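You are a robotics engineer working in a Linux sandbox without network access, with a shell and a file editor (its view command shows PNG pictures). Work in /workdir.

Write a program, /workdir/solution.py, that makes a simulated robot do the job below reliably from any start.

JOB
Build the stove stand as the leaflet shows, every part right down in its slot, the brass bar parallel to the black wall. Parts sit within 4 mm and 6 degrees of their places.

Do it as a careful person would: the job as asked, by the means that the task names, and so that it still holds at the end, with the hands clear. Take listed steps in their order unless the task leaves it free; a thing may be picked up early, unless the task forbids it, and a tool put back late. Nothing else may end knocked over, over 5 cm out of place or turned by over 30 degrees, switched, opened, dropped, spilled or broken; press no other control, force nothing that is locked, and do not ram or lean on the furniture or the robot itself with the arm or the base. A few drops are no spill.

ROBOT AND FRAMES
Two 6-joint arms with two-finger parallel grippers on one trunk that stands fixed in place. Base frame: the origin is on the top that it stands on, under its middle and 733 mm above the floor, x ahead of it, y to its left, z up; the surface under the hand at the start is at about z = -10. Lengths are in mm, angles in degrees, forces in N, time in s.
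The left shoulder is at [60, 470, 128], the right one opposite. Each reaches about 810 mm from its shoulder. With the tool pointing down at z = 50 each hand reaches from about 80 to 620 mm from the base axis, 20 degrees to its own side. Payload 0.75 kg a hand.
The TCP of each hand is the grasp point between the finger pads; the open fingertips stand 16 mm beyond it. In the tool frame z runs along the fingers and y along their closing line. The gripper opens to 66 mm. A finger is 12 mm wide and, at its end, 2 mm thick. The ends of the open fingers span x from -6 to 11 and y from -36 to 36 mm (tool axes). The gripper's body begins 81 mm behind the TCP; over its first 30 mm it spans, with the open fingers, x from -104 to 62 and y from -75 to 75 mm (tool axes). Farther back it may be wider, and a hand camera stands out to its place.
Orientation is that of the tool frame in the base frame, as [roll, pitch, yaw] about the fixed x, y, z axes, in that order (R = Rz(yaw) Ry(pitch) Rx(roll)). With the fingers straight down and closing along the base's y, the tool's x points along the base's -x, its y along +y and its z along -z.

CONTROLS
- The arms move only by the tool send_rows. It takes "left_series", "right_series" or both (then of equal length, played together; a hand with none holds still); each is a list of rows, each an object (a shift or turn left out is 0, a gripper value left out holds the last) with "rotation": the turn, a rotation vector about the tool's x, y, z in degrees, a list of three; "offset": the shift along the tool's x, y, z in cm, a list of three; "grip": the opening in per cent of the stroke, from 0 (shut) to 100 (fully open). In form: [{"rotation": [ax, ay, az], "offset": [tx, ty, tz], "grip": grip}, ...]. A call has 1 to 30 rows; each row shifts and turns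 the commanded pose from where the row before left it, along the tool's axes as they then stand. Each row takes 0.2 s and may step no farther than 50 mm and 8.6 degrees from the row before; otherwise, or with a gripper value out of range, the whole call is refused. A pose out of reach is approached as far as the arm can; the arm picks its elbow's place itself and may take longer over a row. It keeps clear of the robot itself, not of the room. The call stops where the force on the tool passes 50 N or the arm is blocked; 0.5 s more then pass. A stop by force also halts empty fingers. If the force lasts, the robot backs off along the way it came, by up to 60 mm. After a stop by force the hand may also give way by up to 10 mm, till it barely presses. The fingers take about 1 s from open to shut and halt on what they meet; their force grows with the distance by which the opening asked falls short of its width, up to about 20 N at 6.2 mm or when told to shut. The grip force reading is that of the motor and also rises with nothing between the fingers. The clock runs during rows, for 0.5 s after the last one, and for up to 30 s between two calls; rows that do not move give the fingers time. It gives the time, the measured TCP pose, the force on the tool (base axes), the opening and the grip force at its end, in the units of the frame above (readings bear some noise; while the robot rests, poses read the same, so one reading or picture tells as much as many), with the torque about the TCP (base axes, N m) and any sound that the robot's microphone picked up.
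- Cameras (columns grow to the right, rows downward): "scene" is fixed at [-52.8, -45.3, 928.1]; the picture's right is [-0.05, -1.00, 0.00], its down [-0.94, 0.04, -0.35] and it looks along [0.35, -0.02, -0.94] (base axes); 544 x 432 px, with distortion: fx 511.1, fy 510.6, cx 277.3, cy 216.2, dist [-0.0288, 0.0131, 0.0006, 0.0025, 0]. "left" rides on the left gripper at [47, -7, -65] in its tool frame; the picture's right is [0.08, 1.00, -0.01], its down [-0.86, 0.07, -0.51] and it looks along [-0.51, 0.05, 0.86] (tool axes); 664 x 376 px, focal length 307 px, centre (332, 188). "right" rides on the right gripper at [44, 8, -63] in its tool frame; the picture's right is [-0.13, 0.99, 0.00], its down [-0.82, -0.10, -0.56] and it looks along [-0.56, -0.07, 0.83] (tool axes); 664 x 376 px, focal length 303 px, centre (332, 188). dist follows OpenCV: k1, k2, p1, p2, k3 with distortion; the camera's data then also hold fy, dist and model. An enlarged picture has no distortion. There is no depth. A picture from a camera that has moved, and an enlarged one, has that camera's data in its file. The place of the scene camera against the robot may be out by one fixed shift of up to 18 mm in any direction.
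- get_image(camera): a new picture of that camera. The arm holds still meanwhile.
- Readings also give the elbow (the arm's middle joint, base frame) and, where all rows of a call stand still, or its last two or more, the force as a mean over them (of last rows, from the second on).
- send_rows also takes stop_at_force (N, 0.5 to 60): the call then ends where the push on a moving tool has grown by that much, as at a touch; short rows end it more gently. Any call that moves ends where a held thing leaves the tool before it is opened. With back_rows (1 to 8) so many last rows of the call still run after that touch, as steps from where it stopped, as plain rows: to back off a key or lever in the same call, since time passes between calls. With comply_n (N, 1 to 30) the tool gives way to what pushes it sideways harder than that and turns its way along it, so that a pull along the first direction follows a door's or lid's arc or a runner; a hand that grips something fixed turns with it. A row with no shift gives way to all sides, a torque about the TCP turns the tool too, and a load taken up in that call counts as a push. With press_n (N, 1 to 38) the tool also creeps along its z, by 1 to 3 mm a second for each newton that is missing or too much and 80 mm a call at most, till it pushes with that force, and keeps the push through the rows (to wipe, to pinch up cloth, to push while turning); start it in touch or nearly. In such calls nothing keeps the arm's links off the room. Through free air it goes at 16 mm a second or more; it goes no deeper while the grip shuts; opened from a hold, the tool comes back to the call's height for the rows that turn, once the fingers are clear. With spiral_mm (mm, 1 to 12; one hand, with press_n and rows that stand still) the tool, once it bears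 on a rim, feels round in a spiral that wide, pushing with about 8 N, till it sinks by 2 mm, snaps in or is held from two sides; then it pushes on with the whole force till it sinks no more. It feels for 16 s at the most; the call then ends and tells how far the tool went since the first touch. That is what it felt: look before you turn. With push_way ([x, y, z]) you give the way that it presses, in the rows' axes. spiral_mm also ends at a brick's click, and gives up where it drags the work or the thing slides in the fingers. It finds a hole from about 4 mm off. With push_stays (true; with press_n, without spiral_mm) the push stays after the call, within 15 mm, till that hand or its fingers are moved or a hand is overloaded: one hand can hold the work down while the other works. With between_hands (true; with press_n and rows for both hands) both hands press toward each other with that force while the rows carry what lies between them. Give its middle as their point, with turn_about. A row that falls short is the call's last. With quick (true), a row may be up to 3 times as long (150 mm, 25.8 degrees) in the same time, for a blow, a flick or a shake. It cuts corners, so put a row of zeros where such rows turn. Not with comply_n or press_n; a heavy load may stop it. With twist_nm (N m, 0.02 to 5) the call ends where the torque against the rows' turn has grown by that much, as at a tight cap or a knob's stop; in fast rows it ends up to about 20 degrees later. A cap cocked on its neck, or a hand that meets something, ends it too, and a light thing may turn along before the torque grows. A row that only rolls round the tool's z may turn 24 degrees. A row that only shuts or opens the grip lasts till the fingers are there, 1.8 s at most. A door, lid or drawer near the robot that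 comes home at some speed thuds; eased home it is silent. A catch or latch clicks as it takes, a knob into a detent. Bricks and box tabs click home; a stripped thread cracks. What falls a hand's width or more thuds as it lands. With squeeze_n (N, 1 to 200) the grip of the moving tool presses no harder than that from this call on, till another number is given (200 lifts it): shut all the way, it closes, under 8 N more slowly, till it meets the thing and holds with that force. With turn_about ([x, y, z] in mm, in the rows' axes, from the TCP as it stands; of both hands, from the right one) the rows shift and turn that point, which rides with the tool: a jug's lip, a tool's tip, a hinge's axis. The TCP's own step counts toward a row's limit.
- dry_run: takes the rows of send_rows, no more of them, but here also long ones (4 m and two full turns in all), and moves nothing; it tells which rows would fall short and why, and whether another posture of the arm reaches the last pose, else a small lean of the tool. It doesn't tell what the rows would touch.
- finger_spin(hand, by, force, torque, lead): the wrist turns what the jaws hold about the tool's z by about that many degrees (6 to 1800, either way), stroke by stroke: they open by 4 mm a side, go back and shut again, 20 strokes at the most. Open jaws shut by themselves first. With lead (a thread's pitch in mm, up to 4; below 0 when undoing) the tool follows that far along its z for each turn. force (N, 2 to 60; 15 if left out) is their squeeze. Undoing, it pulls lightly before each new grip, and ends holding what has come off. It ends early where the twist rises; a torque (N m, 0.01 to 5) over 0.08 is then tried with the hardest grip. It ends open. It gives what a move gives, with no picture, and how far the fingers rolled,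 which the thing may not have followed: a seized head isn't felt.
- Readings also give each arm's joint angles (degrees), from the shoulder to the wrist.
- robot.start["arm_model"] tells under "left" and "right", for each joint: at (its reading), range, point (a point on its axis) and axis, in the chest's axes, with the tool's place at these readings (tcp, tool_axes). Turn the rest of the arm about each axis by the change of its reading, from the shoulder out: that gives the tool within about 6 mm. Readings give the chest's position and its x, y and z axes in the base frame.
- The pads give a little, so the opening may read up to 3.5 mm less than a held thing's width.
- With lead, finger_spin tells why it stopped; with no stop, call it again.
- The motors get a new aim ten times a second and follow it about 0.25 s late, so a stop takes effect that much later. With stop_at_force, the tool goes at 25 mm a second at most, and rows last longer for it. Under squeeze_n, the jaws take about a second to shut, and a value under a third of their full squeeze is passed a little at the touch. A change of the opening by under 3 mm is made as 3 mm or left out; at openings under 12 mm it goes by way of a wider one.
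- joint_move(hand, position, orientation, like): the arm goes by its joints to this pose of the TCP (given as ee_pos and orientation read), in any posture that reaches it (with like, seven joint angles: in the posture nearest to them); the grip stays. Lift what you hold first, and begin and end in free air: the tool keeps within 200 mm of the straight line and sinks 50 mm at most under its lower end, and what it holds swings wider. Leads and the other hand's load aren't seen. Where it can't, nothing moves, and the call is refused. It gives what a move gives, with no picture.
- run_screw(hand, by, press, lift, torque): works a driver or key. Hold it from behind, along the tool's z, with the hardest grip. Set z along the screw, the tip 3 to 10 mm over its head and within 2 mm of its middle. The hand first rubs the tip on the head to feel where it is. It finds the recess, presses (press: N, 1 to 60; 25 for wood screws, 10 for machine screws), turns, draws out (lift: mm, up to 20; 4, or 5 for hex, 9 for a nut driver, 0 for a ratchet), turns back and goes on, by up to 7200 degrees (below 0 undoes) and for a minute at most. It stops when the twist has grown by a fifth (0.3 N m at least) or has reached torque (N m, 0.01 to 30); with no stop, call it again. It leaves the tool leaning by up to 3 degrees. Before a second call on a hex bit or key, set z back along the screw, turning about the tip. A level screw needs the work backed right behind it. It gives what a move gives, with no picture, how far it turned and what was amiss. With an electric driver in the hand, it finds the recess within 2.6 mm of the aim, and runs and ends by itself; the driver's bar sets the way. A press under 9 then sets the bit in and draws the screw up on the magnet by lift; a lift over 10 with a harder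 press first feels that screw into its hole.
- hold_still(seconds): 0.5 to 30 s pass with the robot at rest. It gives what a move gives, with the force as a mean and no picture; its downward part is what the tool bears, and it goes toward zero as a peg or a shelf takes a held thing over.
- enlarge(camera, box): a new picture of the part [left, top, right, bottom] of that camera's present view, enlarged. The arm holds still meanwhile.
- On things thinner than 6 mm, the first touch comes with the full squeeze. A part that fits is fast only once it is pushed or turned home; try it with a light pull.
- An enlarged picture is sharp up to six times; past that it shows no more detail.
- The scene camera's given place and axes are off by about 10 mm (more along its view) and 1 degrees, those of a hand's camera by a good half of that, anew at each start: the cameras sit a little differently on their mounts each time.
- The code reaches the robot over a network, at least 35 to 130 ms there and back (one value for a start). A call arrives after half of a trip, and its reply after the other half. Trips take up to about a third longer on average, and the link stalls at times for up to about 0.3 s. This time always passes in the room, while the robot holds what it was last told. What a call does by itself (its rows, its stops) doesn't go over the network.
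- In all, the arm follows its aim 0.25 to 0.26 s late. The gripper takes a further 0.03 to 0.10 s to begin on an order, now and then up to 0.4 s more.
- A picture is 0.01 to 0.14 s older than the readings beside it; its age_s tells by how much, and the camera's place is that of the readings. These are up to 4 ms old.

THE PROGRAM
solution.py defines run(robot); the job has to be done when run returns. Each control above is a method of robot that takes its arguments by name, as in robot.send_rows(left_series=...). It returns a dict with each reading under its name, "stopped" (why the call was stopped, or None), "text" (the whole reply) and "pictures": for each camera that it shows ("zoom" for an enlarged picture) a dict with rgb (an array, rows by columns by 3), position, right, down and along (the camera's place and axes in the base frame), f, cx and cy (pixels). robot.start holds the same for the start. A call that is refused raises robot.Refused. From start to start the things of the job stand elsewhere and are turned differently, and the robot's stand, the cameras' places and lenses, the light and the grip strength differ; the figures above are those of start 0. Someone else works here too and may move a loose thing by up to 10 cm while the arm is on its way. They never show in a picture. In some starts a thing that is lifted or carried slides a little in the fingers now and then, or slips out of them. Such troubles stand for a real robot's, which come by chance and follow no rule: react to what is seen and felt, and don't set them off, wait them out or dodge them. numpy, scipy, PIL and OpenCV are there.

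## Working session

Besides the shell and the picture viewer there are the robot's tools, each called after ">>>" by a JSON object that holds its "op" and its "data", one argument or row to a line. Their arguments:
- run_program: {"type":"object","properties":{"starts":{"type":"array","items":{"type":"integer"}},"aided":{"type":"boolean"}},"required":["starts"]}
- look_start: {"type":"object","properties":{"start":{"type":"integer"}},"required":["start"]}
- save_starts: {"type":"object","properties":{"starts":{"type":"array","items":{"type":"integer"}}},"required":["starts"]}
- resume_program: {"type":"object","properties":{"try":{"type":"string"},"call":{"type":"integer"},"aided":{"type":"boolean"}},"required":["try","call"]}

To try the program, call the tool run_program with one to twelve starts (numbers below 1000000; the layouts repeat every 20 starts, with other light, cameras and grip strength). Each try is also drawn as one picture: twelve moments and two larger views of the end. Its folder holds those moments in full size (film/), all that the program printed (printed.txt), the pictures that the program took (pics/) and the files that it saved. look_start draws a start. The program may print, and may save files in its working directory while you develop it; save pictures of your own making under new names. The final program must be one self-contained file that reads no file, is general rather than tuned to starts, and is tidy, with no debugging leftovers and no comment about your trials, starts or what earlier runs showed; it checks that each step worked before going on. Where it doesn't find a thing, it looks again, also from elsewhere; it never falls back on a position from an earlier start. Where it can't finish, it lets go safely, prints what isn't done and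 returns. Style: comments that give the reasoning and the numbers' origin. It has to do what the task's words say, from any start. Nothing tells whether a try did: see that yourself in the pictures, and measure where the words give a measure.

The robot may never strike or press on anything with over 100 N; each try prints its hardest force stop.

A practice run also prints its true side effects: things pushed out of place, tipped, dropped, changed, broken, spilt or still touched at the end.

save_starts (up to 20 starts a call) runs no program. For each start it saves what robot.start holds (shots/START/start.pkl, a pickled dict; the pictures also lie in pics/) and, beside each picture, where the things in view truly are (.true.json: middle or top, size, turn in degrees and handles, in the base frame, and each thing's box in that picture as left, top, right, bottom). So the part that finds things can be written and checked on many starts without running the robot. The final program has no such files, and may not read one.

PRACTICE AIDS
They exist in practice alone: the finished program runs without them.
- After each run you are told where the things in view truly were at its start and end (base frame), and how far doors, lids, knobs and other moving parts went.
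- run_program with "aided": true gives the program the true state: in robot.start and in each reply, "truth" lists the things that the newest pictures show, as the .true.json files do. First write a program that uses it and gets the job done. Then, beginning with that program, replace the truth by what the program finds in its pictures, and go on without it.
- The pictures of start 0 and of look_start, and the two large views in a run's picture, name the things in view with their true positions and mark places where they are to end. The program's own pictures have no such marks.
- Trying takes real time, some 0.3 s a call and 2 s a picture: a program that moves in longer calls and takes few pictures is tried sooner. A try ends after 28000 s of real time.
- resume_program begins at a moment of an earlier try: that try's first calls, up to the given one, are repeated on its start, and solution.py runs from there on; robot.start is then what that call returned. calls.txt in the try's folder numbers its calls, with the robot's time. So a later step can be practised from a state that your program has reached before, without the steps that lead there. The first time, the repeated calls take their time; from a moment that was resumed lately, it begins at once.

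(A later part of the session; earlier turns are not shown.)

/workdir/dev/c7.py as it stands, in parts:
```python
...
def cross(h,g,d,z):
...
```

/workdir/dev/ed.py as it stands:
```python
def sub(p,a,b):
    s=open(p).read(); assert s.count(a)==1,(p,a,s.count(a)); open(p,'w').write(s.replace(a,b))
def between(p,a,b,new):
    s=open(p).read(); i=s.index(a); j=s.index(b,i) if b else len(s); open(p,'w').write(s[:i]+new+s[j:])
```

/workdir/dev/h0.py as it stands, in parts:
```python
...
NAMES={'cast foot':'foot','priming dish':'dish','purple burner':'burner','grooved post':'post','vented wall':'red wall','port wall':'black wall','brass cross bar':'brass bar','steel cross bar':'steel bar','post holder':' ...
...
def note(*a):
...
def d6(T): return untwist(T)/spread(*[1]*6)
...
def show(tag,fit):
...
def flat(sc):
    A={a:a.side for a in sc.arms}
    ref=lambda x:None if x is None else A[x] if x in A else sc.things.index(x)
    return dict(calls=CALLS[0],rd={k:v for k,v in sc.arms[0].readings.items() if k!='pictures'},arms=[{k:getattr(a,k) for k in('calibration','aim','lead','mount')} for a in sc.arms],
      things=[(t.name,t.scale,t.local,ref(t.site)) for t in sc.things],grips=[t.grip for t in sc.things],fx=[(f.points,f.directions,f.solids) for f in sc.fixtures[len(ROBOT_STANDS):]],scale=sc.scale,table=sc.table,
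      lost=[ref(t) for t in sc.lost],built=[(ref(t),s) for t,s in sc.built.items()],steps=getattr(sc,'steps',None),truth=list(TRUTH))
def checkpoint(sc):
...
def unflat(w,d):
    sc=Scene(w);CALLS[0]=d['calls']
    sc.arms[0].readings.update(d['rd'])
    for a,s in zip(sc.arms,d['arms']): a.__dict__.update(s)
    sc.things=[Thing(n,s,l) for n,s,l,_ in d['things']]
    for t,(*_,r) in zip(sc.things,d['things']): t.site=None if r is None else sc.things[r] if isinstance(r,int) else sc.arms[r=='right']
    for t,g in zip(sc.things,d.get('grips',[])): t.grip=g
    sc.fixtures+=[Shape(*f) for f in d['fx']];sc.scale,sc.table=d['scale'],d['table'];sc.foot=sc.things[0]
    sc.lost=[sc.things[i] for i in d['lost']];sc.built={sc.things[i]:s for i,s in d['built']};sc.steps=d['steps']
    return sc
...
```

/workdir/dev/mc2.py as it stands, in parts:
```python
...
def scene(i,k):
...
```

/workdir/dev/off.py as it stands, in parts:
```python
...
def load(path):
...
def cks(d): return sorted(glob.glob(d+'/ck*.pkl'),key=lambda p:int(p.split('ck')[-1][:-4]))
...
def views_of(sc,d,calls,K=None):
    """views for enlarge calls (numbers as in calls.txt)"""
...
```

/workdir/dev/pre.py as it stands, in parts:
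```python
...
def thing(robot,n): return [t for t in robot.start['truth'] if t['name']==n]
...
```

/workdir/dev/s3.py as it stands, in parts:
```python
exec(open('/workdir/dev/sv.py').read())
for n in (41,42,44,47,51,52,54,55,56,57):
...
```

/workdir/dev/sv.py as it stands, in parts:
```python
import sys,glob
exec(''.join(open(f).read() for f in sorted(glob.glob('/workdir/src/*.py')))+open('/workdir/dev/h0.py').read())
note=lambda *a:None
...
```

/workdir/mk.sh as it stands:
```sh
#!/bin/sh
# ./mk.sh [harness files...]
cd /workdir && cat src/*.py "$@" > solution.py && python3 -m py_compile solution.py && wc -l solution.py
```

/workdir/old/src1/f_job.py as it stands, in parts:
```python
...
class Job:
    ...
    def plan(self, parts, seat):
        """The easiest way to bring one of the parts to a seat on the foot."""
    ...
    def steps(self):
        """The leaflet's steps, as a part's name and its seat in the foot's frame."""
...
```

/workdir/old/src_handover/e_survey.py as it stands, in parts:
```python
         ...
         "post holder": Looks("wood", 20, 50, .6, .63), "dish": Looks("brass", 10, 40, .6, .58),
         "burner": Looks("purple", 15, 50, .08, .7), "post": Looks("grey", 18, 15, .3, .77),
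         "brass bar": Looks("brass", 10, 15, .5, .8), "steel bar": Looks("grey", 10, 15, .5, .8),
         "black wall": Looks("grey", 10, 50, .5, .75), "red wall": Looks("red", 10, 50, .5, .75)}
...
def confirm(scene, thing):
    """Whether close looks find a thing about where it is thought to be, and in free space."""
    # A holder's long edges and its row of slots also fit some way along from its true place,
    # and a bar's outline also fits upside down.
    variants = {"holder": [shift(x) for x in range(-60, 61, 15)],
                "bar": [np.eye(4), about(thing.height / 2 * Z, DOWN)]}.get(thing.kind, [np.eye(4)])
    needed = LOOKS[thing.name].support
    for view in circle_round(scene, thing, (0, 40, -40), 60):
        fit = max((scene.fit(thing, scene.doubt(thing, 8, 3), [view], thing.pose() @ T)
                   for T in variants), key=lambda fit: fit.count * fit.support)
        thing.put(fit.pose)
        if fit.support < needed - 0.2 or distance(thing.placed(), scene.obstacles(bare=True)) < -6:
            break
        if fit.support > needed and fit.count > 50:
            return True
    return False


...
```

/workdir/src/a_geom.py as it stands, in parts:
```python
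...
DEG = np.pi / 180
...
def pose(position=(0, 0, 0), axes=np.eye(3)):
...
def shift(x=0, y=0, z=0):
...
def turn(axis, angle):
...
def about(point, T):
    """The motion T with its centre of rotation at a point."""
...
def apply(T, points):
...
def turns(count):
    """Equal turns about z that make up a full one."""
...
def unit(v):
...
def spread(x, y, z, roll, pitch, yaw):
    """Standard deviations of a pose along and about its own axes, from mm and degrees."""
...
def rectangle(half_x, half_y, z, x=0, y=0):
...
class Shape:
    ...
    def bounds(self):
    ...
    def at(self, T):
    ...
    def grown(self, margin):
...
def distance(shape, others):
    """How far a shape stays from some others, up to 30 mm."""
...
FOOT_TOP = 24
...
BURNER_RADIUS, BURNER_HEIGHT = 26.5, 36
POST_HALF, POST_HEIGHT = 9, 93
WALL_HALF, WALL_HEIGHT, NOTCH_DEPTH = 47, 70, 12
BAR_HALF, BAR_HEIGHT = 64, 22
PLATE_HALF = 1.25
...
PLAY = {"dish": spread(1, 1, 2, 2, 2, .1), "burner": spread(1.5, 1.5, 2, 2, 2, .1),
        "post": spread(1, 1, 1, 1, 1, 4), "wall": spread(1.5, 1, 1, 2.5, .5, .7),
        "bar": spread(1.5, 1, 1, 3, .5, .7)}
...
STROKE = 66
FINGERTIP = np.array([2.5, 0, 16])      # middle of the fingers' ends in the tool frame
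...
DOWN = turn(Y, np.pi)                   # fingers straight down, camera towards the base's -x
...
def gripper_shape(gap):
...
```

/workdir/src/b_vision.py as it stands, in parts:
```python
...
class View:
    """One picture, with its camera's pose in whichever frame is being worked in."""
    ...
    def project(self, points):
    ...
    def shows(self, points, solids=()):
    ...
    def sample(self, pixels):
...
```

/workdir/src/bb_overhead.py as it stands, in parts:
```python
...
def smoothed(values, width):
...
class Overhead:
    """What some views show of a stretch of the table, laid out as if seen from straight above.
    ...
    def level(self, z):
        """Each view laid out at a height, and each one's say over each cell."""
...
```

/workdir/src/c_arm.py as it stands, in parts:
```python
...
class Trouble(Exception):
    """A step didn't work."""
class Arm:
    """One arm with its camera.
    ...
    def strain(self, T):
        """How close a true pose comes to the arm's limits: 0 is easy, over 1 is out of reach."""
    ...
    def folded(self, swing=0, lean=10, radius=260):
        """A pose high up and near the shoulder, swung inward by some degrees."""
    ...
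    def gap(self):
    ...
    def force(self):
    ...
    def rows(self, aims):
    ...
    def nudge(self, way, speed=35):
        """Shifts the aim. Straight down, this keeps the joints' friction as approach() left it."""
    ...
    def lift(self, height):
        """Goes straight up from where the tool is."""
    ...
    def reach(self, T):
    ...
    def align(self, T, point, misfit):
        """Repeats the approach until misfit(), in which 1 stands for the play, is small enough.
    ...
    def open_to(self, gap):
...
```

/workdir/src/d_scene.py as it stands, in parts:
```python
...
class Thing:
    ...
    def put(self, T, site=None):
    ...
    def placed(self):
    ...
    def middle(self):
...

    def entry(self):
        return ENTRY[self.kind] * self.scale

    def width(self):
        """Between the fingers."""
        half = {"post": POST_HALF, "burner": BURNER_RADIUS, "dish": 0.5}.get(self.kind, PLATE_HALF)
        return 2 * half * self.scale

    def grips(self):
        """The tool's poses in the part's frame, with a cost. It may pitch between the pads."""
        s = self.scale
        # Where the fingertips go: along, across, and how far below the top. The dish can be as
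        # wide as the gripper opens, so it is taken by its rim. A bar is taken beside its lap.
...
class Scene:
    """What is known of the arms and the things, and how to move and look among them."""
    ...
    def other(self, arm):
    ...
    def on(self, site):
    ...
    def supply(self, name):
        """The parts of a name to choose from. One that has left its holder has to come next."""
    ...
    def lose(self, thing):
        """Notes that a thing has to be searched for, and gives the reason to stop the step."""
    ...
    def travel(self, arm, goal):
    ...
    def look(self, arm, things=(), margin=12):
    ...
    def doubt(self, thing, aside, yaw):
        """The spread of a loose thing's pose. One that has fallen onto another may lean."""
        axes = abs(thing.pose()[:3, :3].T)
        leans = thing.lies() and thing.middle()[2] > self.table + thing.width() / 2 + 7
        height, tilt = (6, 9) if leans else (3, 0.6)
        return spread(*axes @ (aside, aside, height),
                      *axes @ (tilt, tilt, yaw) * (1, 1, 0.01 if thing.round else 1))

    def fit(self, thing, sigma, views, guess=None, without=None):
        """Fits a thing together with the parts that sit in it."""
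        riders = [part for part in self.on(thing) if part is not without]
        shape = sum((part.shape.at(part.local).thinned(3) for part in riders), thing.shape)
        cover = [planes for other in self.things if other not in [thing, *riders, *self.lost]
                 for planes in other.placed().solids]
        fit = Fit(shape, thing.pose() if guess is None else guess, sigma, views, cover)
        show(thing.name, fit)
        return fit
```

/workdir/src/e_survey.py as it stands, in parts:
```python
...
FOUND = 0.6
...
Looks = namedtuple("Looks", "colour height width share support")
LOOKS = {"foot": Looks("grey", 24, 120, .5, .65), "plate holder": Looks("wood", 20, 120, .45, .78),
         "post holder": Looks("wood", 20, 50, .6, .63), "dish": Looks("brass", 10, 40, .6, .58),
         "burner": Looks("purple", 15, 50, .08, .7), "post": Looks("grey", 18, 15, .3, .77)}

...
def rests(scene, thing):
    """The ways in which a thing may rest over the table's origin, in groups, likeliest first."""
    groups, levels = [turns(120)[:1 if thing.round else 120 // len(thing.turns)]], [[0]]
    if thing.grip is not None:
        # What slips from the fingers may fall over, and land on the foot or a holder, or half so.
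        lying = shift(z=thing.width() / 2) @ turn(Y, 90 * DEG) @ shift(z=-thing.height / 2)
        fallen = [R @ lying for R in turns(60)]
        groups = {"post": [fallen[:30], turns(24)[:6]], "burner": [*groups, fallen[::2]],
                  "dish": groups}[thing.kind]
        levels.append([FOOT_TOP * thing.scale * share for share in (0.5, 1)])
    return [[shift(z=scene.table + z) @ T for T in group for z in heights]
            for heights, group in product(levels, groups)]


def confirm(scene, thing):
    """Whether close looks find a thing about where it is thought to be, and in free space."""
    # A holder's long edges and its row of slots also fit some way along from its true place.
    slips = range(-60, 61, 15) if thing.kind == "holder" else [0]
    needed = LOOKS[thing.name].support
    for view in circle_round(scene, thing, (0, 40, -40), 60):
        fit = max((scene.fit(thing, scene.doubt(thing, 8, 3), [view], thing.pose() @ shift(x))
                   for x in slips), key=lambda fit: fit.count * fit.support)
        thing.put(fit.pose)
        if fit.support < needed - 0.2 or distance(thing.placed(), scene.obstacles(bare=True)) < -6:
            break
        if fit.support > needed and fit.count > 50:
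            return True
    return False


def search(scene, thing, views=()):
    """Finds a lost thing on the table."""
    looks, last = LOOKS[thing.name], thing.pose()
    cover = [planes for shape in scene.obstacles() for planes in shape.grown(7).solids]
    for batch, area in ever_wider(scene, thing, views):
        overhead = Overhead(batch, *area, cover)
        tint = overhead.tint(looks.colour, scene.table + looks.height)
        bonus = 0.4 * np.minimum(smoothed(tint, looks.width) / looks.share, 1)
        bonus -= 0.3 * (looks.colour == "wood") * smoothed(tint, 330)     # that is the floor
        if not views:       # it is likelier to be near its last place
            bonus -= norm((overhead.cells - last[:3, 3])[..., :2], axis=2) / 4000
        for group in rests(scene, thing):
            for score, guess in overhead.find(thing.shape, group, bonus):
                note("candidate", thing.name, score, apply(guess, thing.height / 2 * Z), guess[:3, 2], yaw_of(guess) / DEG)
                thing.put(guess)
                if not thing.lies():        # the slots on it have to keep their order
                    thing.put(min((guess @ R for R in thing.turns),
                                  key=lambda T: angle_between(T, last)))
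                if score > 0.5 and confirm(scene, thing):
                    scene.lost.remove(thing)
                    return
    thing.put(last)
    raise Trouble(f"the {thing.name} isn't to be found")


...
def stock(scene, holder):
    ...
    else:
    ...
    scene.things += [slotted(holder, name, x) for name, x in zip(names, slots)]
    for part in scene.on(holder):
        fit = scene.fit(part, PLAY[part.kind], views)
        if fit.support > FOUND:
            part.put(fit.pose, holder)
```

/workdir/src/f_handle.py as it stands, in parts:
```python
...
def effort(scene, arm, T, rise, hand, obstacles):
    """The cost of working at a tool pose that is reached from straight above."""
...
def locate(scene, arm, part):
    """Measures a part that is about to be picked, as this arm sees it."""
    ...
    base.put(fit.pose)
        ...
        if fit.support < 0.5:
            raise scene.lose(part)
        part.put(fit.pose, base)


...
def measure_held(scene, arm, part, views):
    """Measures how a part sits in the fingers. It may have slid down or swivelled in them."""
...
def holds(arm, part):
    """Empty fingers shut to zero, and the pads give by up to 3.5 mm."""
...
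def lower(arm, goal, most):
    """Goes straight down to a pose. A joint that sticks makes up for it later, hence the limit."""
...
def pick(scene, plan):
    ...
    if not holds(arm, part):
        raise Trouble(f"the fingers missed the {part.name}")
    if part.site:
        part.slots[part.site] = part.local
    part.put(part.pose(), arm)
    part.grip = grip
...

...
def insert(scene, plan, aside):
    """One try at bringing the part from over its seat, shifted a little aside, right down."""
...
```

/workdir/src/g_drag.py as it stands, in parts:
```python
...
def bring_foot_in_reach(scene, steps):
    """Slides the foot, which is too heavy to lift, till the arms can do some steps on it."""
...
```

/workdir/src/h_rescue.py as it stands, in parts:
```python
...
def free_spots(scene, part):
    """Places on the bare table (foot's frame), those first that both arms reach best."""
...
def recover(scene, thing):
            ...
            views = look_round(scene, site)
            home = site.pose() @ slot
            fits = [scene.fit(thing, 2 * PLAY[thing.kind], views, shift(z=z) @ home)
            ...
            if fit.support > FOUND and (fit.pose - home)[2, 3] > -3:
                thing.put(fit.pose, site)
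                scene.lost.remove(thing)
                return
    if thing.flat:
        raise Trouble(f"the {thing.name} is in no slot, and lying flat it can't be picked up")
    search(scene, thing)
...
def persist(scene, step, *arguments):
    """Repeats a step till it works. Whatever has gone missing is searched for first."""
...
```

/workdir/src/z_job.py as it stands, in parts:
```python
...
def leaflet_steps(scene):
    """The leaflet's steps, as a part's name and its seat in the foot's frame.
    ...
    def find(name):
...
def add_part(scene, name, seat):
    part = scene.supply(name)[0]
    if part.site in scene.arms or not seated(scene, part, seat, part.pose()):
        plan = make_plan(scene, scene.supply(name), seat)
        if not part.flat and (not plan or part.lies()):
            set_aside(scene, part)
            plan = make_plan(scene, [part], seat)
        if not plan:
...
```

```bash
cd /workdir && cat > dev/slot.py <<'E'
from off import *
for d,calls,name in (('026_start82',(412,414,416),'brass bar'),('031_start124',(440,442,444),'steel bar'),('026_start89',(408,410,412),'brass bar'),('031_start123',(454,456,458),'brass bar'),('031_start124',(440,442,444),'brass bar')):
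    d='/workdir/runs/'+d;sc=load(cks(d)[10]);t=sc.supply(name)[0];h=t.site
    for p in sc.on(h):
        if p is t or p.name=='brass bar': sc.lose(p)
    vs=views_of(sc,d,calls,1)
    for v in vs:
        f=sc.fit(h,sc.doubt(h,5,1.5),[v]);v.camera=h.pose()@inv(f.pose)@v.camera
    print(d,name)
    for k in (2,1,.5):
      for z in (0,8):
        f=sc.fit(t,PLAY['bar']*(2,k,k,k,k,k),vs,shift(z=z)@t.pose());print('  ',k,z,d6(inv(t.pose())@f.pose),round(f.support,2),f.count,round(f.merit,2))
E
cd dev && python3 slot.py
```

```text
/workdir/runs/026_start82 brass bar
   2 0 [ 1.55  1.1   0.22  3.18 -0.24 -0.24] 0.74 370 0.74
   2 8 [ 0.54 -0.53  8.39 11.29 -0.04  0.01] 0.75 605 0.73
   1 0 [ 1.43  0.68 -0.09  1.85 -0.05 -0.19] 0.73 364 0.72
   1 8 [ 0.52 -0.5   8.3  11.18  0.01  0.04] 0.74 584 0.68
   0.5 0 [ 1.32  0.21 -0.12  0.55  0.01 -0.13] 0.73 374 0.73
   0.5 8 [ 0.88 -0.11  7.16  4.43 -0.06  0.02] 0.7 550 0.65
/workdir/runs/031_start124 steel bar
   2 0 [-2.61 -0.9  -0.65 -1.78  0.7  -0.15] 0.94 452 0.93
   2 8 [-2.13  1.12  6.92  2.92 -1.16  0.58] 0.71 569 0.7
   1 0 [-2.5  -0.69 -0.61 -1.25  0.42 -0.03] 0.96 449 0.95
   1 8 [-2.18  1.08  6.89  2.8  -0.81  0.43] 0.71 567 0.69
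   0.5 0 [-2.36 -0.25 -0.33 -0.37  0.14  0.09] 0.95 457 0.94
   0.5 8 [-2.28  1.09  7.03  2.43 -0.29  0.19] 0.71 564 0.64
/workdir/runs/026_start89 brass bar
   2 0 [ -2.16   3.07 -12.     8.97   0.48   0.23] 0.99 372 0.82
   2 8 [-4.05 -0.58  8.45 10.31 -0.47  0.02] 0.62 469 0.6
   1 0 [-1.9   0.6  -2.24  7.82 -0.12  0.13] 0.58 289 0.52
   1 8 [-1.49 -0.35  7.76  2.88 -0.11  0.07] 0.55 443 0.55
   0.5 0 [-4.02 -0.87 -1.34  4.41 -0.01  0.2 ] 0.55 279 0.47
   0.5 8 [-1.48 -0.4   7.85  2.68 -0.07  0.08] 0.55 442 0.54
/workdir/runs/031_start123 brass bar
   2 0 [  0.08  -2.56 -10.38 -10.56   0.02   0.33] 0.94 395 0.81
   2 8 [  2.19  -1.42   6.21 -25.59   0.34   0.21] 0.79 671 0.71
   1 0 [ 1.4   2.06  0.5  -9.59  0.02  0.37] 0.66 318 0.62
   1 8 [ 1.9  -3.02  8.47  9.93  0.3   0.11] 0.62 468 0.52
   0.5 0 [-4.2   2.08 -0.18 -8.31  0.02  0.38] 0.67 320 0.46
   0.5 8 [-1.75 -0.04  7.84  0.13 -0.    0.29] 0.31 199 0.3
/workdir/runs/031_start124 brass bar
   2 0 [  2.69  -1.6  -11.63  -7.16  -0.36   0.17] 0.85 366 0.71
   2 8 [-1.03 -0.86  5.06  3.14  0.72 -0.4 ] 0.47 369 0.46
   1 0 [  2.35   3.19  -2.1  -11.26   0.19  -0.  ] 0.49 244 0.37
   1 8 [ 1.71 -2.56  7.27  7.67  0.56 -0.33] 0.59 460 0.52
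   0.5 0 [ 1.98  1.85 -1.37 -6.72 -0.13 -0.75] 0.35 171 0.16
   0.5 8 [-0.04  0.31  6.87  0.67  0.08  0.05] 0.46 362 0.44
```

```bash
cd /workdir && python3 - <<'E'
import sys;sys.path.insert(0,'dev')
from ed import *
sub('src/d_scene.py','''    def width(self):
        """Between the fingers."""
        half = {"post": POST_HALF, "burner": BURNER_RADIUS, "dish": 0.5}.get(self.kind, PLATE_HALF)
        return 2 * half * self.scale
''','''    def width(self):
        """Between the fingers."""
        half = {"post": POST_HALF, "burner": BURNER_RADIUS, "dish": 0.5}.get(self.kind, PLATE_HALF)
        return self.height if self.pinched() else 2 * half * self.scale

    def pinched(self):
        """Whether it is held from edge to edge."""
        return isinstance(self.site, Arm) and abs(self.grip[2, 1]) > 0.5
''')
sub('src/d_scene.py','''        height, tilt = (6, 9) if leans else (3, 0.6)
''','''        height, tilt = (6, 9) if leans or thing.kind == "bar" else (3, 0.6)
''')
sub('src/e_survey.py','''"post": Looks("grey", 18, 15, .3, .77)}''','''"post": Looks("grey", 18, 15, .3, .77),
         "brass bar": Looks("brass", 10, 15, .5, .8), "steel bar": Looks("grey", 10, 15, .5, .8)}''')
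sub('src/e_survey.py','''        lying = shift(z=thing.width() / 2) @ turn(Y, 90 * DEG) @ shift(z=-thing.height / 2)
        fallen = [R @ lying for R in turns(60)]
        groups = {"post": [fallen[:30], turns(24)[:6]], "burner": [*groups, fallen[::2]],
                  "dish": groups}[thing.kind]
        levels.append([FOOT_TOP * thing.scale * share for share in (0.5, 1)])
''','''        fallen = [R @ thing.lying() for R in turns(60)]
        groups = {"post": [fallen[:30], turns(24)[:6]], "burner": [*groups, fallen[::2]],
                  "dish": groups, "bar": [fallen]}[thing.kind]
        levels += [[11, 22]] + [[FOOT_TOP + WALL_HEIGHT]] * (thing.kind == "bar")
''')
sub('src/e_survey.py','''[[shift(z=scene.table + z) @ T for''','''[[shift(z=scene.table + z * thing.scale) @ T for''')
sub('src/d_scene.py','''    def entry(self):''','''    def lying(self):
        """Its pose when it has fallen over, with its middle over the origin."""
        return shift(z=self.width() / 2) @ turn(X, 90 * DEG) @ shift(z=-self.height / 2)

    def entry(self):''')
sub('src/e_survey.py','''    # A holder's long edges and its row of slots also fit some way along from its true place.
    slips = range(-60, 61, 15) if thing.kind == "holder" else [0]
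''','''    # A holder's long edges and its row of slots also fit some way along from its true place.
    # A bar's long edges also fit if it is rolled.
    variants = {"holder": [shift(x) for x in range(-60, 61, 15)],
                "bar": [about(thing.height / 2 * Z, turn(X, roll * DEG))
                        for roll in (0, 35, 145, 180, 215, 325)]}.get(thing.kind, [np.eye(4)])
''')
sub('src/e_survey.py','''thing.pose() @ shift(x))
                   for x in slips)''','''thing.pose() @ T)
                   for T in variants)''')
sub('src/e_survey.py','''    cover = [planes for shape in scene.obstacles() for planes in shape.grown(7).solids]
    for batch''','''    margin = 0 if thing.flat else 7
    cover = [planes for shape in scene.obstacles() for planes in shape.grown(margin).solids]
    for batch''')
sub('src/e_survey.py','''    for part in scene.on(holder):
        fit = scene.fit(part, PLAY[part.kind], views)''','''    for part in scene.on(holder):
        part.slots[holder] = part.local
        fit = scene.fit(part, PLAY[part.kind], views)''')
sub('src/f_handle.py','''        raise Trouble(f"the fingers missed the {part.name}")
    if part.site:
        part.slots[part.site] = part.local
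''','''        raise scene.lose(part)
''')
between('src/h_rescue.py','            home = site.pose() @ slot','                thing.put(fit.pose, site)','''            # Given more play, a plate's outline would also fit the edges of its empty slot.
            sigma = PLAY[thing.kind] * (2, .5, .5, .5, .5, 1)
            fit = max((scene.fit(thing, sigma, views, shift(z=z) @ site.pose() @ slot)
                       for z in range(0, int(thing.entry()), 4)), key=lambda fit: fit.merit)
            note("slot?", fit.merit)
            if fit.merit > FOUND:
''')
sub('src/h_rescue.py','    if thing.flat:\n','    if thing.kind == "wall":\n')
sub('src/z_job.py','''    part = scene.supply(name)[0]
    if part.site in''','''    part = scene.supply(name)[0]
    if part.kind == "bar" and not part.site:
        pinch(scene, part)
    if part.pinched():
        hand_over(scene, part, seat)
    if part.site in''')
open('src/i_bar.py','w').write('''

# ---------------------------------------------------------------- a bar that has fallen

# Here a grip is the tool's pose in the bar's bed, and way is by how much the bar is to be slid.
Touch = namedtuple("Touch", "cost arm grip way")


def bed(bar):
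    """The frame on a fallen bar's middle with x along it, y level and z upward."""
    along = bar.pose()[:3, 0]
    across = unit(np.cross(Z, along))
    return pose(bar.middle(), np.c_[along, across, np.cross(along, across)])


def best_touch(scene, bar, tips, gap, ways):
    """The easiest of some poses of the fingertips that has room with the bar shifted any way."""
    hand, obstacles = gripper_shape(gap), scene.obstacles(bar)
    grips = [tip @ R @ DOWN @ pose(-FINGERTIP) for tip, R in product(tips, turns(2))]
    beds = [pose(way + 5 * Z) @ bed(bar) for way in ways]
    return min((Touch(max(effort(scene, arm, T @ grip, 52, hand, obstacles) for T in beds)
                      + norm(grip[:2, 3]) / 40, arm, grip, ways[-1])
                for arm, grip in product(scene.arms, grips)), key=lambda touch: touch.cost)


def best_pinch(scene, bar, spare, way=np.zeros(3)):
    tips = [shift(x * bar.scale) for x in (15, -15, 36, -36)]
    return best_touch(scene, bar, tips, bar.height + spare, [way])


def touch_down(scene, bar, touch, gap):
    """Brings the fingertips down till they bear on a fallen bar, or on what it lies on."""
    arm = touch.arm
    arm.open_to(gap)
    scene.travel(arm, shift(z=60) @ bed(bar) @ touch.grip)
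    locate(scene, arm, bar)
    goal = bed(bar) @ touch.grip
    arm.reach(shift(z=25) @ goal)
    arm.align(shift(z=25) @ goal, FINGERTIP, lambda: norm((arm.pose() - goal)[:2, 3]) / 2)
    lower(arm, shift(z=-5) @ goal, 30)
    note("touch", d6(inv(goal) @ arm.pose()), arm.force())


def rake(scene, bar):
    """Slides a bar under two fingertips to where the hand has room to take it."""
    obstacles = scene.obstacles(bar)
    margin = min(3, distance(bar.placed(), obstacles)) - 2
    tips = [turn(X, lean * DEG) @ turn(Z, 90 * DEG) for lean in (0, 15, -15, 30, -30)]
    for length, R in product(range(20, 161, 20), turns(16)):
        ways = [k * (bed(bar) @ R)[:3, 0] * (1, 1, 0) for k in range(0, length + 1, 10)]
        if (all(distance(bar.placed().at(pose(way)), obstacles) > margin for way in ways)
                and best_pinch(scene, bar, 30, ways[-1]).cost < np.inf):
            touch = best_touch(scene, bar, tips, 40, ways[::2])
            if touch.cost < np.inf:
                break
    else:
        raise Trouble(f"no hand gets at the {bar.name}")
    note("RAKE", touch.arm.side, touch.way, touch.cost)
    touch_down(scene, bar, touch, 40)
    bar.put(pose(touch.way) @ bar.pose())
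    scene.lose(bar)
    touch.arm.nudge(touch.way)
    note("raked", d6(inv(bed(bar) @ touch.grip) @ touch.arm.pose()), touch.arm.force())
    touch.arm.lift(60)
    touch.arm.open_to(STROKE)
    search(scene, bar)


def pinch(scene, bar):
    """Takes a bar that lies on its face from edge to edge."""
    for _ in range(4):
        touch = best_pinch(scene, bar, 12)
        if touch.cost < np.inf:
            break
        rake(scene, bar)
    else:
        raise Trouble(f"the {bar.name} doesn't come out into the open")
    arm = touch.arm
    note("PINCH", arm.side, touch.grip[:3, 3], touch.cost)
    touch_down(scene, bar, touch, bar.height + 12)
    arm.open_to(0)
    note("pinched", arm.gap(), bar.height, arm.force())
    if not abs(arm.gap() - bar.height) < 3.5:
        raise scene.lose(bar)
    # The pads have made it lie square.
    square = pose(bar.height / 2 * Z, (inv(bar.pose()) @ bed(bar))[:3, :3].round())
    bar.grip = square @ touch.grip
    bar.put(bed(bar) @ inv(square), arm)
    scene.rise(arm)


def hand_over(scene, bar, seat):
    """Passes a bar that is held by its edges to the other hand, which takes it by its faces."""
    giver, taker = bar.site, scene.other(bar.site)
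    # With the bar rolled half way up, each hand comes down to it at 45 degrees from its own side.
    offers = [pose((scene.foot.pose() @ spot)[:3, 3] + 170 * Z) @ turn(X, giver.outward * 45 * DEG)
              @ R @ inv(bar.local) for spot in islice(free_spots(scene, bar), 6) for R in bar.turns]
    scene.travel(giver, min(offers, key=lambda T: giver.strain(T) + 9 * T[2, 2]))
    measure_held(scene, giver, bar, [scene.look(giver, [bar], 30)])
    hand, obstacles = gripper_shape(22), scene.obstacles()
    busy = [gripper_shape(giver.gap()).grown(8).at(giver.pose())]
    cost, grip, symmetry = min(
        ((cost + effort(scene, taker, bar.pose() @ R @ grip, 30, hand, obstacles + busy)
          + min(effort(scene, taker, scene.foot.pose() @ seat @ U @ grip, 42, hand, obstacles)
                for U in bar.turns), grip, R) for (cost, grip), R in product(bar.grips(), bar.turns)),
        key=lambda option: option[0])
    note("HANDOVER", cost, d6(grip @ inv(DOWN)))
    if cost == np.inf:
        raise Trouble(f"the {taker.side} hand can't take over the {bar.name}")
    bar.local, grip = bar.local @ symmetry, shift(z=-4) @ grip
    scene.travel(taker, bar.pose() @ shift(z=75) @ grip)
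    fit = scene.fit(bar, spread(4, 4, 4, 1.5, 1.5, 1.5), [scene.look(taker, [bar], 25)])
    if fit.support < FOUND:
        raise Trouble(f"the {bar.name} doesn't show in the fingers")
    taker.open_to(22)
    for height in (35, 18, 18, 0, 0):
        taker.nudge((fit.pose @ shift(z=height) @ grip - taker.pose())[:3, 3])
        note("take", d6(inv(fit.pose @ grip) @ taker.pose()))
    taker.open_to(0)
    note("took", taker.gap(), giver.gap())
    if not 0.25 < taker.gap() < 5:
        taker.open_to(22)
        taker.nudge(60 * fit.pose[:3, 2])
        raise Trouble(f"the {taker.side} hand missed the {bar.name}")
    giver.open_to(bar.height + 25)
    bar.put(fit.pose, taker)
    bar.grip = grip
    giver.nudge(-70 * giver.pose()[:3, 2], 60)
    giver.open_to(STROKE)
''')
E
cat > dev/x33.py <<'E'


# deliberate test drops of bars (SHORT: without building the stand)
RND=np.random.default_rng(int(time.time()*1e6)%2**31)
ARMED=[None]
_send=Arm.send
def send(self,rows):
    if ARMED[0] and ARMED[0][0] is self and 'offset' in rows[0]:
        n=ARMED[0][1]
        if n<len(rows):
            n=max(n,0);rows=[dict(r) for r in rows[:n+3]];rows[n]['grip']=9.;ARMED[0]=None
            r=dict(_send(self,rows));r['stopped']='test drop';note('TESTDROP',self.pose()[:3,3]);return r
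        ARMED[0][1]-=len(rows)
    return _send(self,rows)
Arm.send=send
_rise=Scene.rise
WANT={'brass bar','steel bar'}
def rise(sc,arm):
    for p in sc.on(arm):
        if p.name in WANT: ARMED[0]=[arm,int(RND.integers(7,19))];WANT.remove(p.name)
    _rise(sc,arm)
Scene.rise=rise
_recover=recover
def recover(sc,t):
    checkpoint(sc);_recover(sc,t)
E
cat > dev/x34.py <<'E'


def place(sc,plan):
    arm,part=plan.arm,plan.part
    sc.travel(arm,arm.folded(-75,10,300));note('CARRIED',part.name,holds(arm,part));arm.open_to(STROKE);sc.things.remove(part);raise Quit
_mp=make_plan
def build(sc):
    bring_foot_in_reach(sc,leaflet_steps(sc)[2:])
    sc.steps=leaflet_steps(sc);checkpoint(sc)
    for st in sc.steps[10:]:
        with suppress(Quit): persist(sc,add_part,*st)
    raise Quit
E
python3 - <<'E'
import sys;sys.path.insert(0,'/workdir/dev')
from ed import *
sub('/workdir/dev/h0.py',"grips=[t.grip for t in sc.things],","grips=[t.grip for t in sc.things],slots=[{ref(k):v for k,v in t.slots.items()} for t in sc.things],")
sub('/workdir/dev/h0.py',"    sc.fixtures+=","    for t,g in zip(sc.things,d.get('slots',[])): t.slots={sc.things[k]:v for k,v in g.items()}\n    sc.fixtures+=")
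E
./mk.sh dev/h0.py && cat > dev/port.py <<'E'
from off import *
def check(sc,t,vs,close):
    print(t.name)
    oh=Overhead(vs,t.middle()[:2],(260,260),[p for s in sc.obstacles() for p in s.solids]);L=LOOKS[t.name];last=t.pose()
    tint=oh.tint(L.colour,sc.table+L.height);bonus=.4*np.minimum(smoothed(tint,L.width)/L.share,1)-norm((oh.cells - last[:3, 3])[..., :2], axis=2) / 4000
    for g in rests(sc,t)[:2]:
        for s,T in oh.find(t.shape,g,bonus):
            t.put(T);f=max((sc.fit(t,sc.doubt(t,8,3),[close],T@about(t.height/2*Z,turn(X,r*DEG))) for r in (0,35,145,180,215,325)),key=lambda f:f.count*f.support);t.put(f.pose);print('  ',round(s,2),t.middle()-sc.table*Z,np.arcsin(t.pose()[2,[0,2]])/DEG,round(f.support,2),f.count,round(distance(t.placed(),sc.obstacles(bare=True)),1))
for d,calls,name in (('026_start89',(408,410,412),'brass bar'),('031_start123',(454,456,458),'brass bar')):
    d='/workdir/runs/'+d;sc=load(cks(d)[10]);t=sc.supply(name)[0];sc.lose(t);t.grip=DOWN
    vs=views_of(sc,d,calls,1);check(sc,t,vs[1:],vs[0])
for d,k in (('027_start63',0),('027_start64',0),('027_start64',1),('027_start70',1)):
    d='/workdir/runs/'+d;sc=load(cks(d)[1+k]);vs,tr=pickle.load(open(sorted(glob.glob(d+'/drop*.pkl'))[k],'rb'));vs=[View(*v) for v in vs]
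    t=sc.lost[0];print([x['centre'] for x in tr if NAMES.get(x.get('name'))==t.name]);check(sc,t,vs[1:],vs[0])
E
cd dev && time python3 port.py
```

```text
2178 solution.py
brass bar
   0.81 [234.56 -94.51  -5.53] [  4.87 -25.01] 0.97 272 7.8
   0.22 [ 446.01 -152.75    2.8 ] [4.31 3.83] 0.07 12 30
   0.16 [ 355.92 -181.02   -7.06] [-0.23 61.73] 1.0 69 2.7
   0.77 [234.06 -95.35  -3.53] [  1.76 -10.07] 0.97 268 6.8
   0.38 [ 257.88 -156.43   22.27] [ -2.45 -14.27] 0.95 201 3.7
   0.3 [ 311.63 -335.99   21.58] [  0.3  -21.56] 0.97 170 -3.2
brass bar
   0.48 [ 297.48 -114.64    5.34] [-0.12 28.59] 0.95 155 -0.4
   0.44 [ 323.37 -101.14  -24.57] [ -7.86 -21.94] 0.77 109 13.2
   0.34 [ 256.73 -108.19   12.69] [ -0.22 -43.71] 0.83 115 -1.0
   0.44 [ 268.83 -138.58   31.55] [  0.6  -14.83] 0.89 268 6.8
   0.44 [ 332.1  -126.77   21.38] [ -6.79 -55.87] 0.47 146 3.4
   0.43 [ 297.27 -115.31    6.5 ] [  0.94 -28.05] 0.99 155 -1.8
[[269.0, -178.0, 19.0]]
steel bar
   0.59 [218.72 -27.15   4.47] [-0.13 20.84] 0.71 161 3.8
   0.54 [ 322.36 -119.8   -10.21] [-19.05 -29.99] 0.73 36 -9.9
   0.53 [227.77 -95.28 -12.91] [-22.93  34.8 ] 0.66 113 -10.1
   0.67 [184.16 -21.94  22.16] [-0.26 11.7 ] 0.88 112 6.3
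   0.63 [480.62 -69.35  14.69] [-1.28 43.71] 0.92 276 30
   0.62 [289.99  26.76  32.45] [-2.82 60.17] 0.78 237 0.3
[[370.0, -73.0, -7.0]]
brass bar
   0.84 [370.76 -70.86 -11.7 ] [2.94 6.05] 0.99 299 10.1
   0.26 [318.69   2.71   2.59] [  6.17 -17.56] 0.85 254 7.5
   0.25 [244.65 -57.42  -5.28] [-1.64 -3.92] 0.96 132 1.7
   0.85 [369.56 -72.    -7.6 ] [  1.73 -10.91] 0.99 297 11.6
   0.4 [ 343.78 -156.86   16.46] [ 9.84 13.22] 0.91 314 -9.3
   0.29 [ 262.14 -161.3    24.17] [-14.8   -7.63] 0.95 177 -9.3
[[318.0, -188.0, 13.0]]
steel bar
   0.64 [384.54 -59.22 -15.69] [-14.59 -11.89] 0.88 261 20.4
   0.63 [300.2   13.92  -5.78] [  5.33 -23.18] 0.99 169 -0.5
   0.61 [369.77 -71.33  -6.06] [-11.93 -14.99] 0.9 266 11.4
   0.67 [461.17 -56.43  31.62] [-3.51 41.14] 0.74 197 17.3
   0.65 [295.91  -4.12  13.14] [  8.88 -23.02] 1.0 170 -11.1
   0.65 [488.98  48.78  25.68] [ 3.41 53.89] 0.96 290 19.7
[[163.0, -125.0, -4.0]]
brass bar
   0.85 [ 157.99 -130.61   -2.11] [  2.39 -28.7 ] 0.98 293 17.2
   0.23 [ 199.04 -215.06    3.61] [ -0.15 -16.47] 0.97 181 -8.8
   0.19 [ 422.44 -109.36    8.75] [-2.54 32.37] 0.79 206 30
   0.79 [ 157.85 -130.78   -0.99] [  0.7  -12.23] 0.98 280 16.1
   0.35 [ 212.69 -304.01   20.36] [4.82 3.06] 0.67 61 1.3
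   0.33 [ 211.47 -221.6    15.92] [-3.69 -9.97] 0.82 213 0.1
real	0m16.287s
user	0m16.043s
sys	0m0.244s
```

```bash
cd /workdir/dev && cat > /tmp/t.py <<'E'
import sys;sys.path.insert(0,'/workdir/dev')
from off import *
d='/workdir/runs/027_start63';sc=load(cks(d)[1]);vs,tr=pickle.load(open(sorted(glob.glob(d+'/drop*.pkl'))[0],'rb'));vs=[View(*v) for v in vs]
t=sc.lost[0];print(t.middle(),sc.table,sc.scale,[(x.name,x.pose()[:3,3]) for x in sc.things[:3]]);print([(x['name'],x['centre']) for x in tr if 'holder' in x['name'] or 'foot' in x['name']])
oh=Overhead(vs,t.middle()[:2],(260,260),[p for s in sc.obstacles() for p in s.solids])
z=4*round((sc.table+24.5*sc.scale)/4)
ims=[cv2.resize(np.uint8(im*(0.4+.6*(say>0))[...,None]),(500,500)) for im,say in oh.level(z)]
cv2.imwrite('/tmp/m1.png',np.vstack([np.hstack(ims),np.hstack([cv2.resize(v.rgb,(500,283)) for v in vs])])[...,::-1])
E
python3 /tmp/t.py
```

```text
[ 268.22 -181.79   63.48] -0.24845346518656666 1.0070857482183146 [('foot', array([224.39,  64.97,  -0.25])), ('plate holder', array([ 252.58, -238.87,   -2.5 ])), ('post holder', array([407.4 , 216.15,  -0.79]))]
[('cast foot', [225.0, 63.0, 10.0]), ('plate holder', [250.0, -244.0, 8.0])]
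```

View /tmp/m1.png

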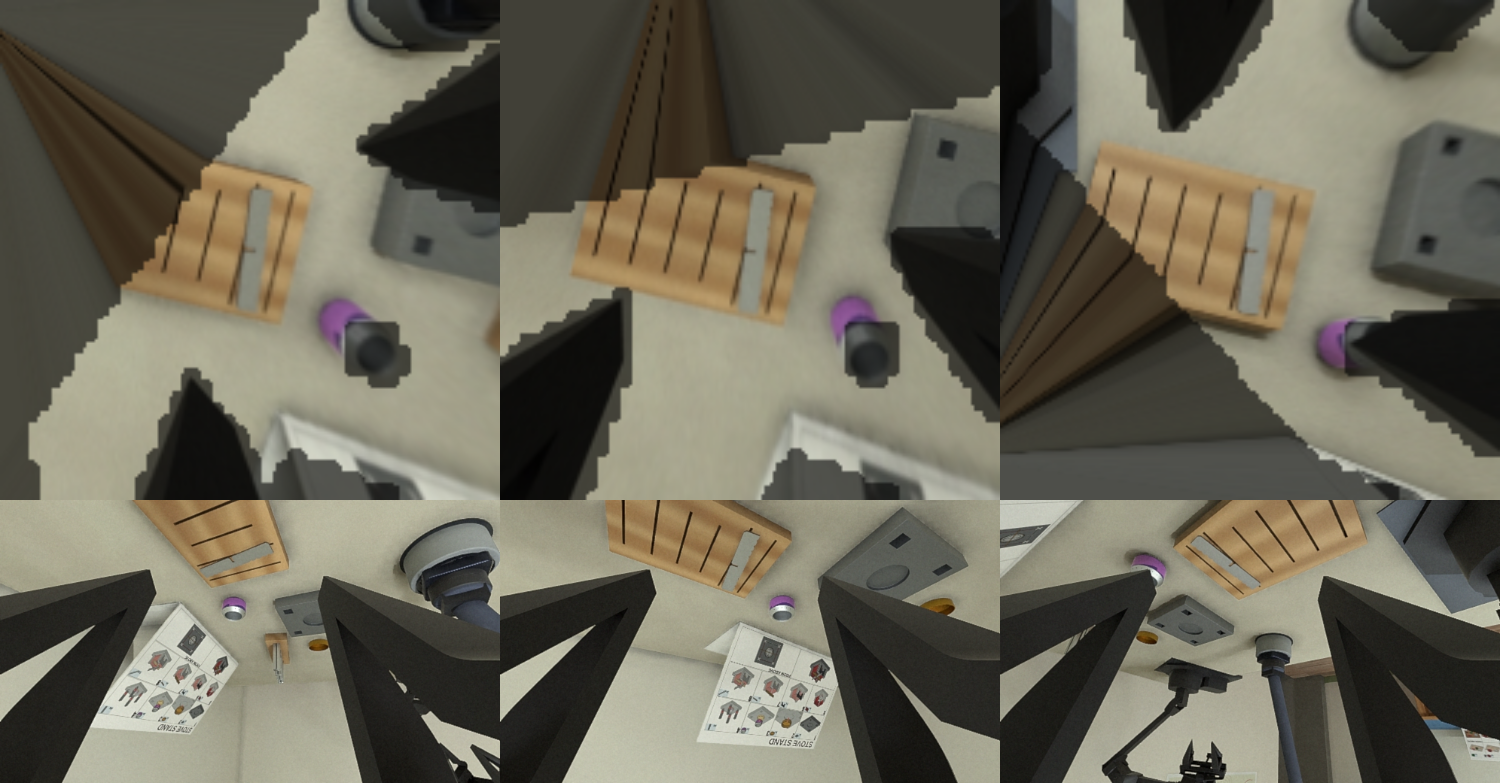

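```bash
cd /workdir && python3 - <<'E'
import sys;sys.path.insert(0,'dev')
from ed import *
between('src/e_survey.py','        tint = overhead.tint(looks.colour','            for score, guess in overhead.find(thing.shape, group, bonus):','''        for group in rests(scene, thing):
            ground = thing.shape.at(group[-1]).bounds[0][2]
            tint = overhead.tint(looks.colour, ground + looks.height)
            bonus = 0.4 * np.minimum(smoothed(tint, looks.width) / looks.share, 1)
            bonus -= 0.3 * (looks.colour == "wood") * smoothed(tint, 330)     # that is the floor
            if not views:       # it is likelier to be near its last place
                bonus -= norm((overhead.cells - last[:3, 3])[..., :2], axis=2) / 4000
''')
sub('src/e_survey.py','''Looks("brass", 10, 15, .5, .8), "steel bar": Looks("grey", 10, 15, .5, .8)''','''Looks("brass", 6, 15, .4, .8), "steel bar": Looks("grey", 6, 15, .4, .8)''')
sub('src/e_survey.py','''def confirm(scene, thing):''','''def contrast(scene, bar, view):
    """By what share a bar's face differs in colour from what adjoins it, on the side that is least.

    Its edges alone won't do, as any two parallel lines pass for them.
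    """
    cover = [planes for shape in scene.obstacles(bare=True) for planes in shape.solids]
    ring = rectangle(BAR_HALF + 5, BAR_HEIGHT / 2 + 6, 0)
    colours = []
    for ends in [(-60 * X, 60 * X), *zip(ring, ring[1:])]:
        points = (np.linspace(*ends, 21)[:, (0, 2, 1)] + BAR_HEIGHT / 2 * Z) * bar.scale
        points = apply(bar.pose(), points)
        shown = view.shows(points, cover * (not colours))
        if shown.sum() < 7:
            return 0
        colours.append(np.median(view.sample(view.project(points)[None])[0, shown], axis=0) + 10)
    return abs(np.log(colours[1:] / colours[0])).max(axis=1).min()


def confirm(scene, thing):''')
sub('src/e_survey.py','''        if fit.support > needed and fit.count > 50:
            return True
''','''        if fit.support > needed and fit.count > 50:
            note("contrast", thing.flat and contrast(scene, thing, view))
            if not thing.flat or contrast(scene, thing, view) > 0.08:
                return True
''')
between('src/d_scene.py','        height, tilt = (6, 9) if leans or','    def fit(self','''        height, tilt = (6, 9) if leans else (3, 0.6)
        # A bar may also lean on one edge, and a round thing's turn about its axis doesn't show.
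        turned = axes @ (tilt, tilt, yaw) * (1, 1, 0.01 if thing.round else 1) + 9 * thing.flat * X
        return spread(*axes @ (aside, aside, height), *turned)

''')
sub('dev/port.py',"""    tint=oh.tint(L.colour,sc.table+L.height);bonus=.4*np.minimum(smoothed(tint,L.width)/L.share,1)-norm((oh.cells - last[:3, 3])[..., :2], axis=2) / 4000
    for g in rests(sc,t)[:2]:
""","""    for g in rests(sc,t)[:2]:
        tint=oh.tint(L.colour,t.shape.at(g[-1]).bounds[0][2]+L.height);bonus=.4*np.minimum(smoothed(tint,L.width)/L.share,1)-norm((oh.cells - last[:3, 3])[..., :2], axis=2) / 4000
""")
sub('dev/port.py',"bare=True)),1))","bare=True)),1),'C',round(contrast(sc,t,close),2))")
E
./mk.sh dev/h0.py; cd dev; python3 port.py
```

```text
2200 solution.py
brass bar
   0.84 [234.01 -96.55   0.28] [  0.55 -33.24] 0.97 270 8.7 C 0
   0.22 [ 446.52 -152.37    1.96] [0.18 2.83] 0.06 10 30 C 0
   0.16 [ 355.04 -181.62   -4.99] [  0.18 -61.69] 1.0 61 2.3 C 0
   0.63 [234.06 -96.57   0.42] [  2.28 -33.9 ] 0.98 272 9.3 C 0
   0.58 [ 314.32 -129.68   30.48] [  7.57 -28.38] 0.5 107 4.0 C 0
   0.38 [ 297.78 -284.27   36.26] [ -1.05 -10.86] 0.43 129 10.1 C 0.05
brass bar
   0.48 [ 297.18 -115.92    6.15] [-0.23 24.45] 0.98 128 -2.4 C 0.72
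   0.37 [ 271.41 -110.65   -1.54] [  0.21 -33.74] 0.93 175 3.3 C 0
   0.2 [ 192.1  -206.79   -0.1 ] [-0.13 -6.45] 1.0 166 -2.2 C 0
   0.67 [ 277.3  -142.33   17.92] [  5.78 -59.24] 1.0 168 -10.0 C 0.01
   0.36 [ 297.65 -300.18   38.14] [ -4.29 -17.7 ] 0.72 204 8.3 C 0.11
   0.33 [ 241.55 -340.86   33.23] [ 9.7  -3.54] 0.9 185 1.3 C 0.01
[[269.0, -178.0, 19.0]]
steel bar
   0.59 [229.37 -18.05   2.26] [ -0.16 -34.14] 0.84 194 0.5 C 0
   0.54 [ 312.94 -123.52  -13.44] [ -0.41 -49.6 ] 0.5 52 0.9 C 0
   0.53 [205.97 -91.16   1.92] [  1.6  -36.26] 0.26 67 -1.5 C 0.01
   0.88 [ 267.1  -178.92   25.07] [ 1.11 -1.84] 0.99 253 4.7 C 0.26
   0.67 [184.09 -21.94  22.1 ] [-0.36 12.84] 0.88 112 6.3 C 0.1
   0.66 [ 262.48 -137.04   20.58] [-11.91   8.39] 0.92 174 -7.1 C 0.04
[[370.0, -73.0, -7.0]]
brass bar
   0.84 [368.61 -72.95  -4.81] [ 0.49 -9.26] 0.99 299 8.2 C 1.43
   0.26 [317.77   4.3    6.25] [ -0.71 -16.74] 0.77 232 7.7 C 0.02
   0.25 [221.49 -61.81   4.52] [-0.28 15.25] 0.97 174 -8.6 C 0
   0.85 [371.55 -70.12 -13.98] [3.8  1.02] 1.0 344 9.4 C 1.44
   0.4 [ 346.31 -159.3    19.64] [-2.85  7.35] 0.87 253 -4.1 C 0.03
   0.29 [ 262.07 -161.51   25.63] [-15.22  -4.16] 0.95 177 -9.1 C 0.02
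[[318.0, -188.0, 13.0]]
steel bar
   0.64 [386.36 -58.44  -2.7 ] [  0.24 -24.11] 0.78 223 -2.6 C 0.45
   0.63 [317.02  12.68   7.07] [ 1.53 -6.42] 0.75 221 7.7 C 0.05
   0.61 [368.12 -72.44  -5.79] [  0.72 -10.08] 0.99 281 10.6 C 1.36
   0.67 [474.65 -44.46  23.36] [  0.5  -17.09] 0.81 239 15.0 C 0.04
   0.65 [309.9   -5.     3.97] [-0.98 71.52] 0.89 267 4.2 C 0.06
   0.65 [486.28  50.52  29.33] [ 1.89 51.61] 0.88 276 19.2 C 0.07
[[163.0, -125.0, -4.0]]
brass bar
   0.85 [ 157.96 -130.93    0.05] [  1.75 -12.8 ] 0.99 282 15.3 C 1.06
   0.23 [ 199.04 -215.02    3.47] [  0.47 -15.81] 0.97 178 -8.9 C 0
   0.19 [ 414.17 -134.39    7.82] [ -2.38 -55.32] 0.79 240 30 C 0.01
   0.79 [ 157.94 -130.74   -1.02] [  1.36 -10.93] 0.99 281 16.1 C 1.05
   0.35 [ 193.26 -301.99   20.59] [ -0.8  -24.03] 0.63 57 1.4 C 0
   0.33 [ 212.05 -221.27   13.77] [-6.37 -4.72] 0.81 211 -3.0 C 0
```

```bash
cd /workdir && python3 - <<'E'
import sys;sys.path.insert(0,'dev')
from ed import *
sub('src/e_survey.py','view) > 0.08:','view) > 0.12:')
sub('src/e_survey.py','if score > 0.5 and confirm','if score > (0.4 if thing.flat else 0.5) and confirm')
sub('src/i_bar.py','''    square = pose(bar.height / 2 * Z, (inv(bar.pose()) @ bed(bar))[:3, :3].round())
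''','''    square = shift(z=bar.height / 2) @ turn(X, -np.sign(bar.pose()[2, 1]) * 90 * DEG)
''')
E
./mk.sh dev/h0.py dev/x33.py dev/x34.py
```

```text
2237 solution.py
```

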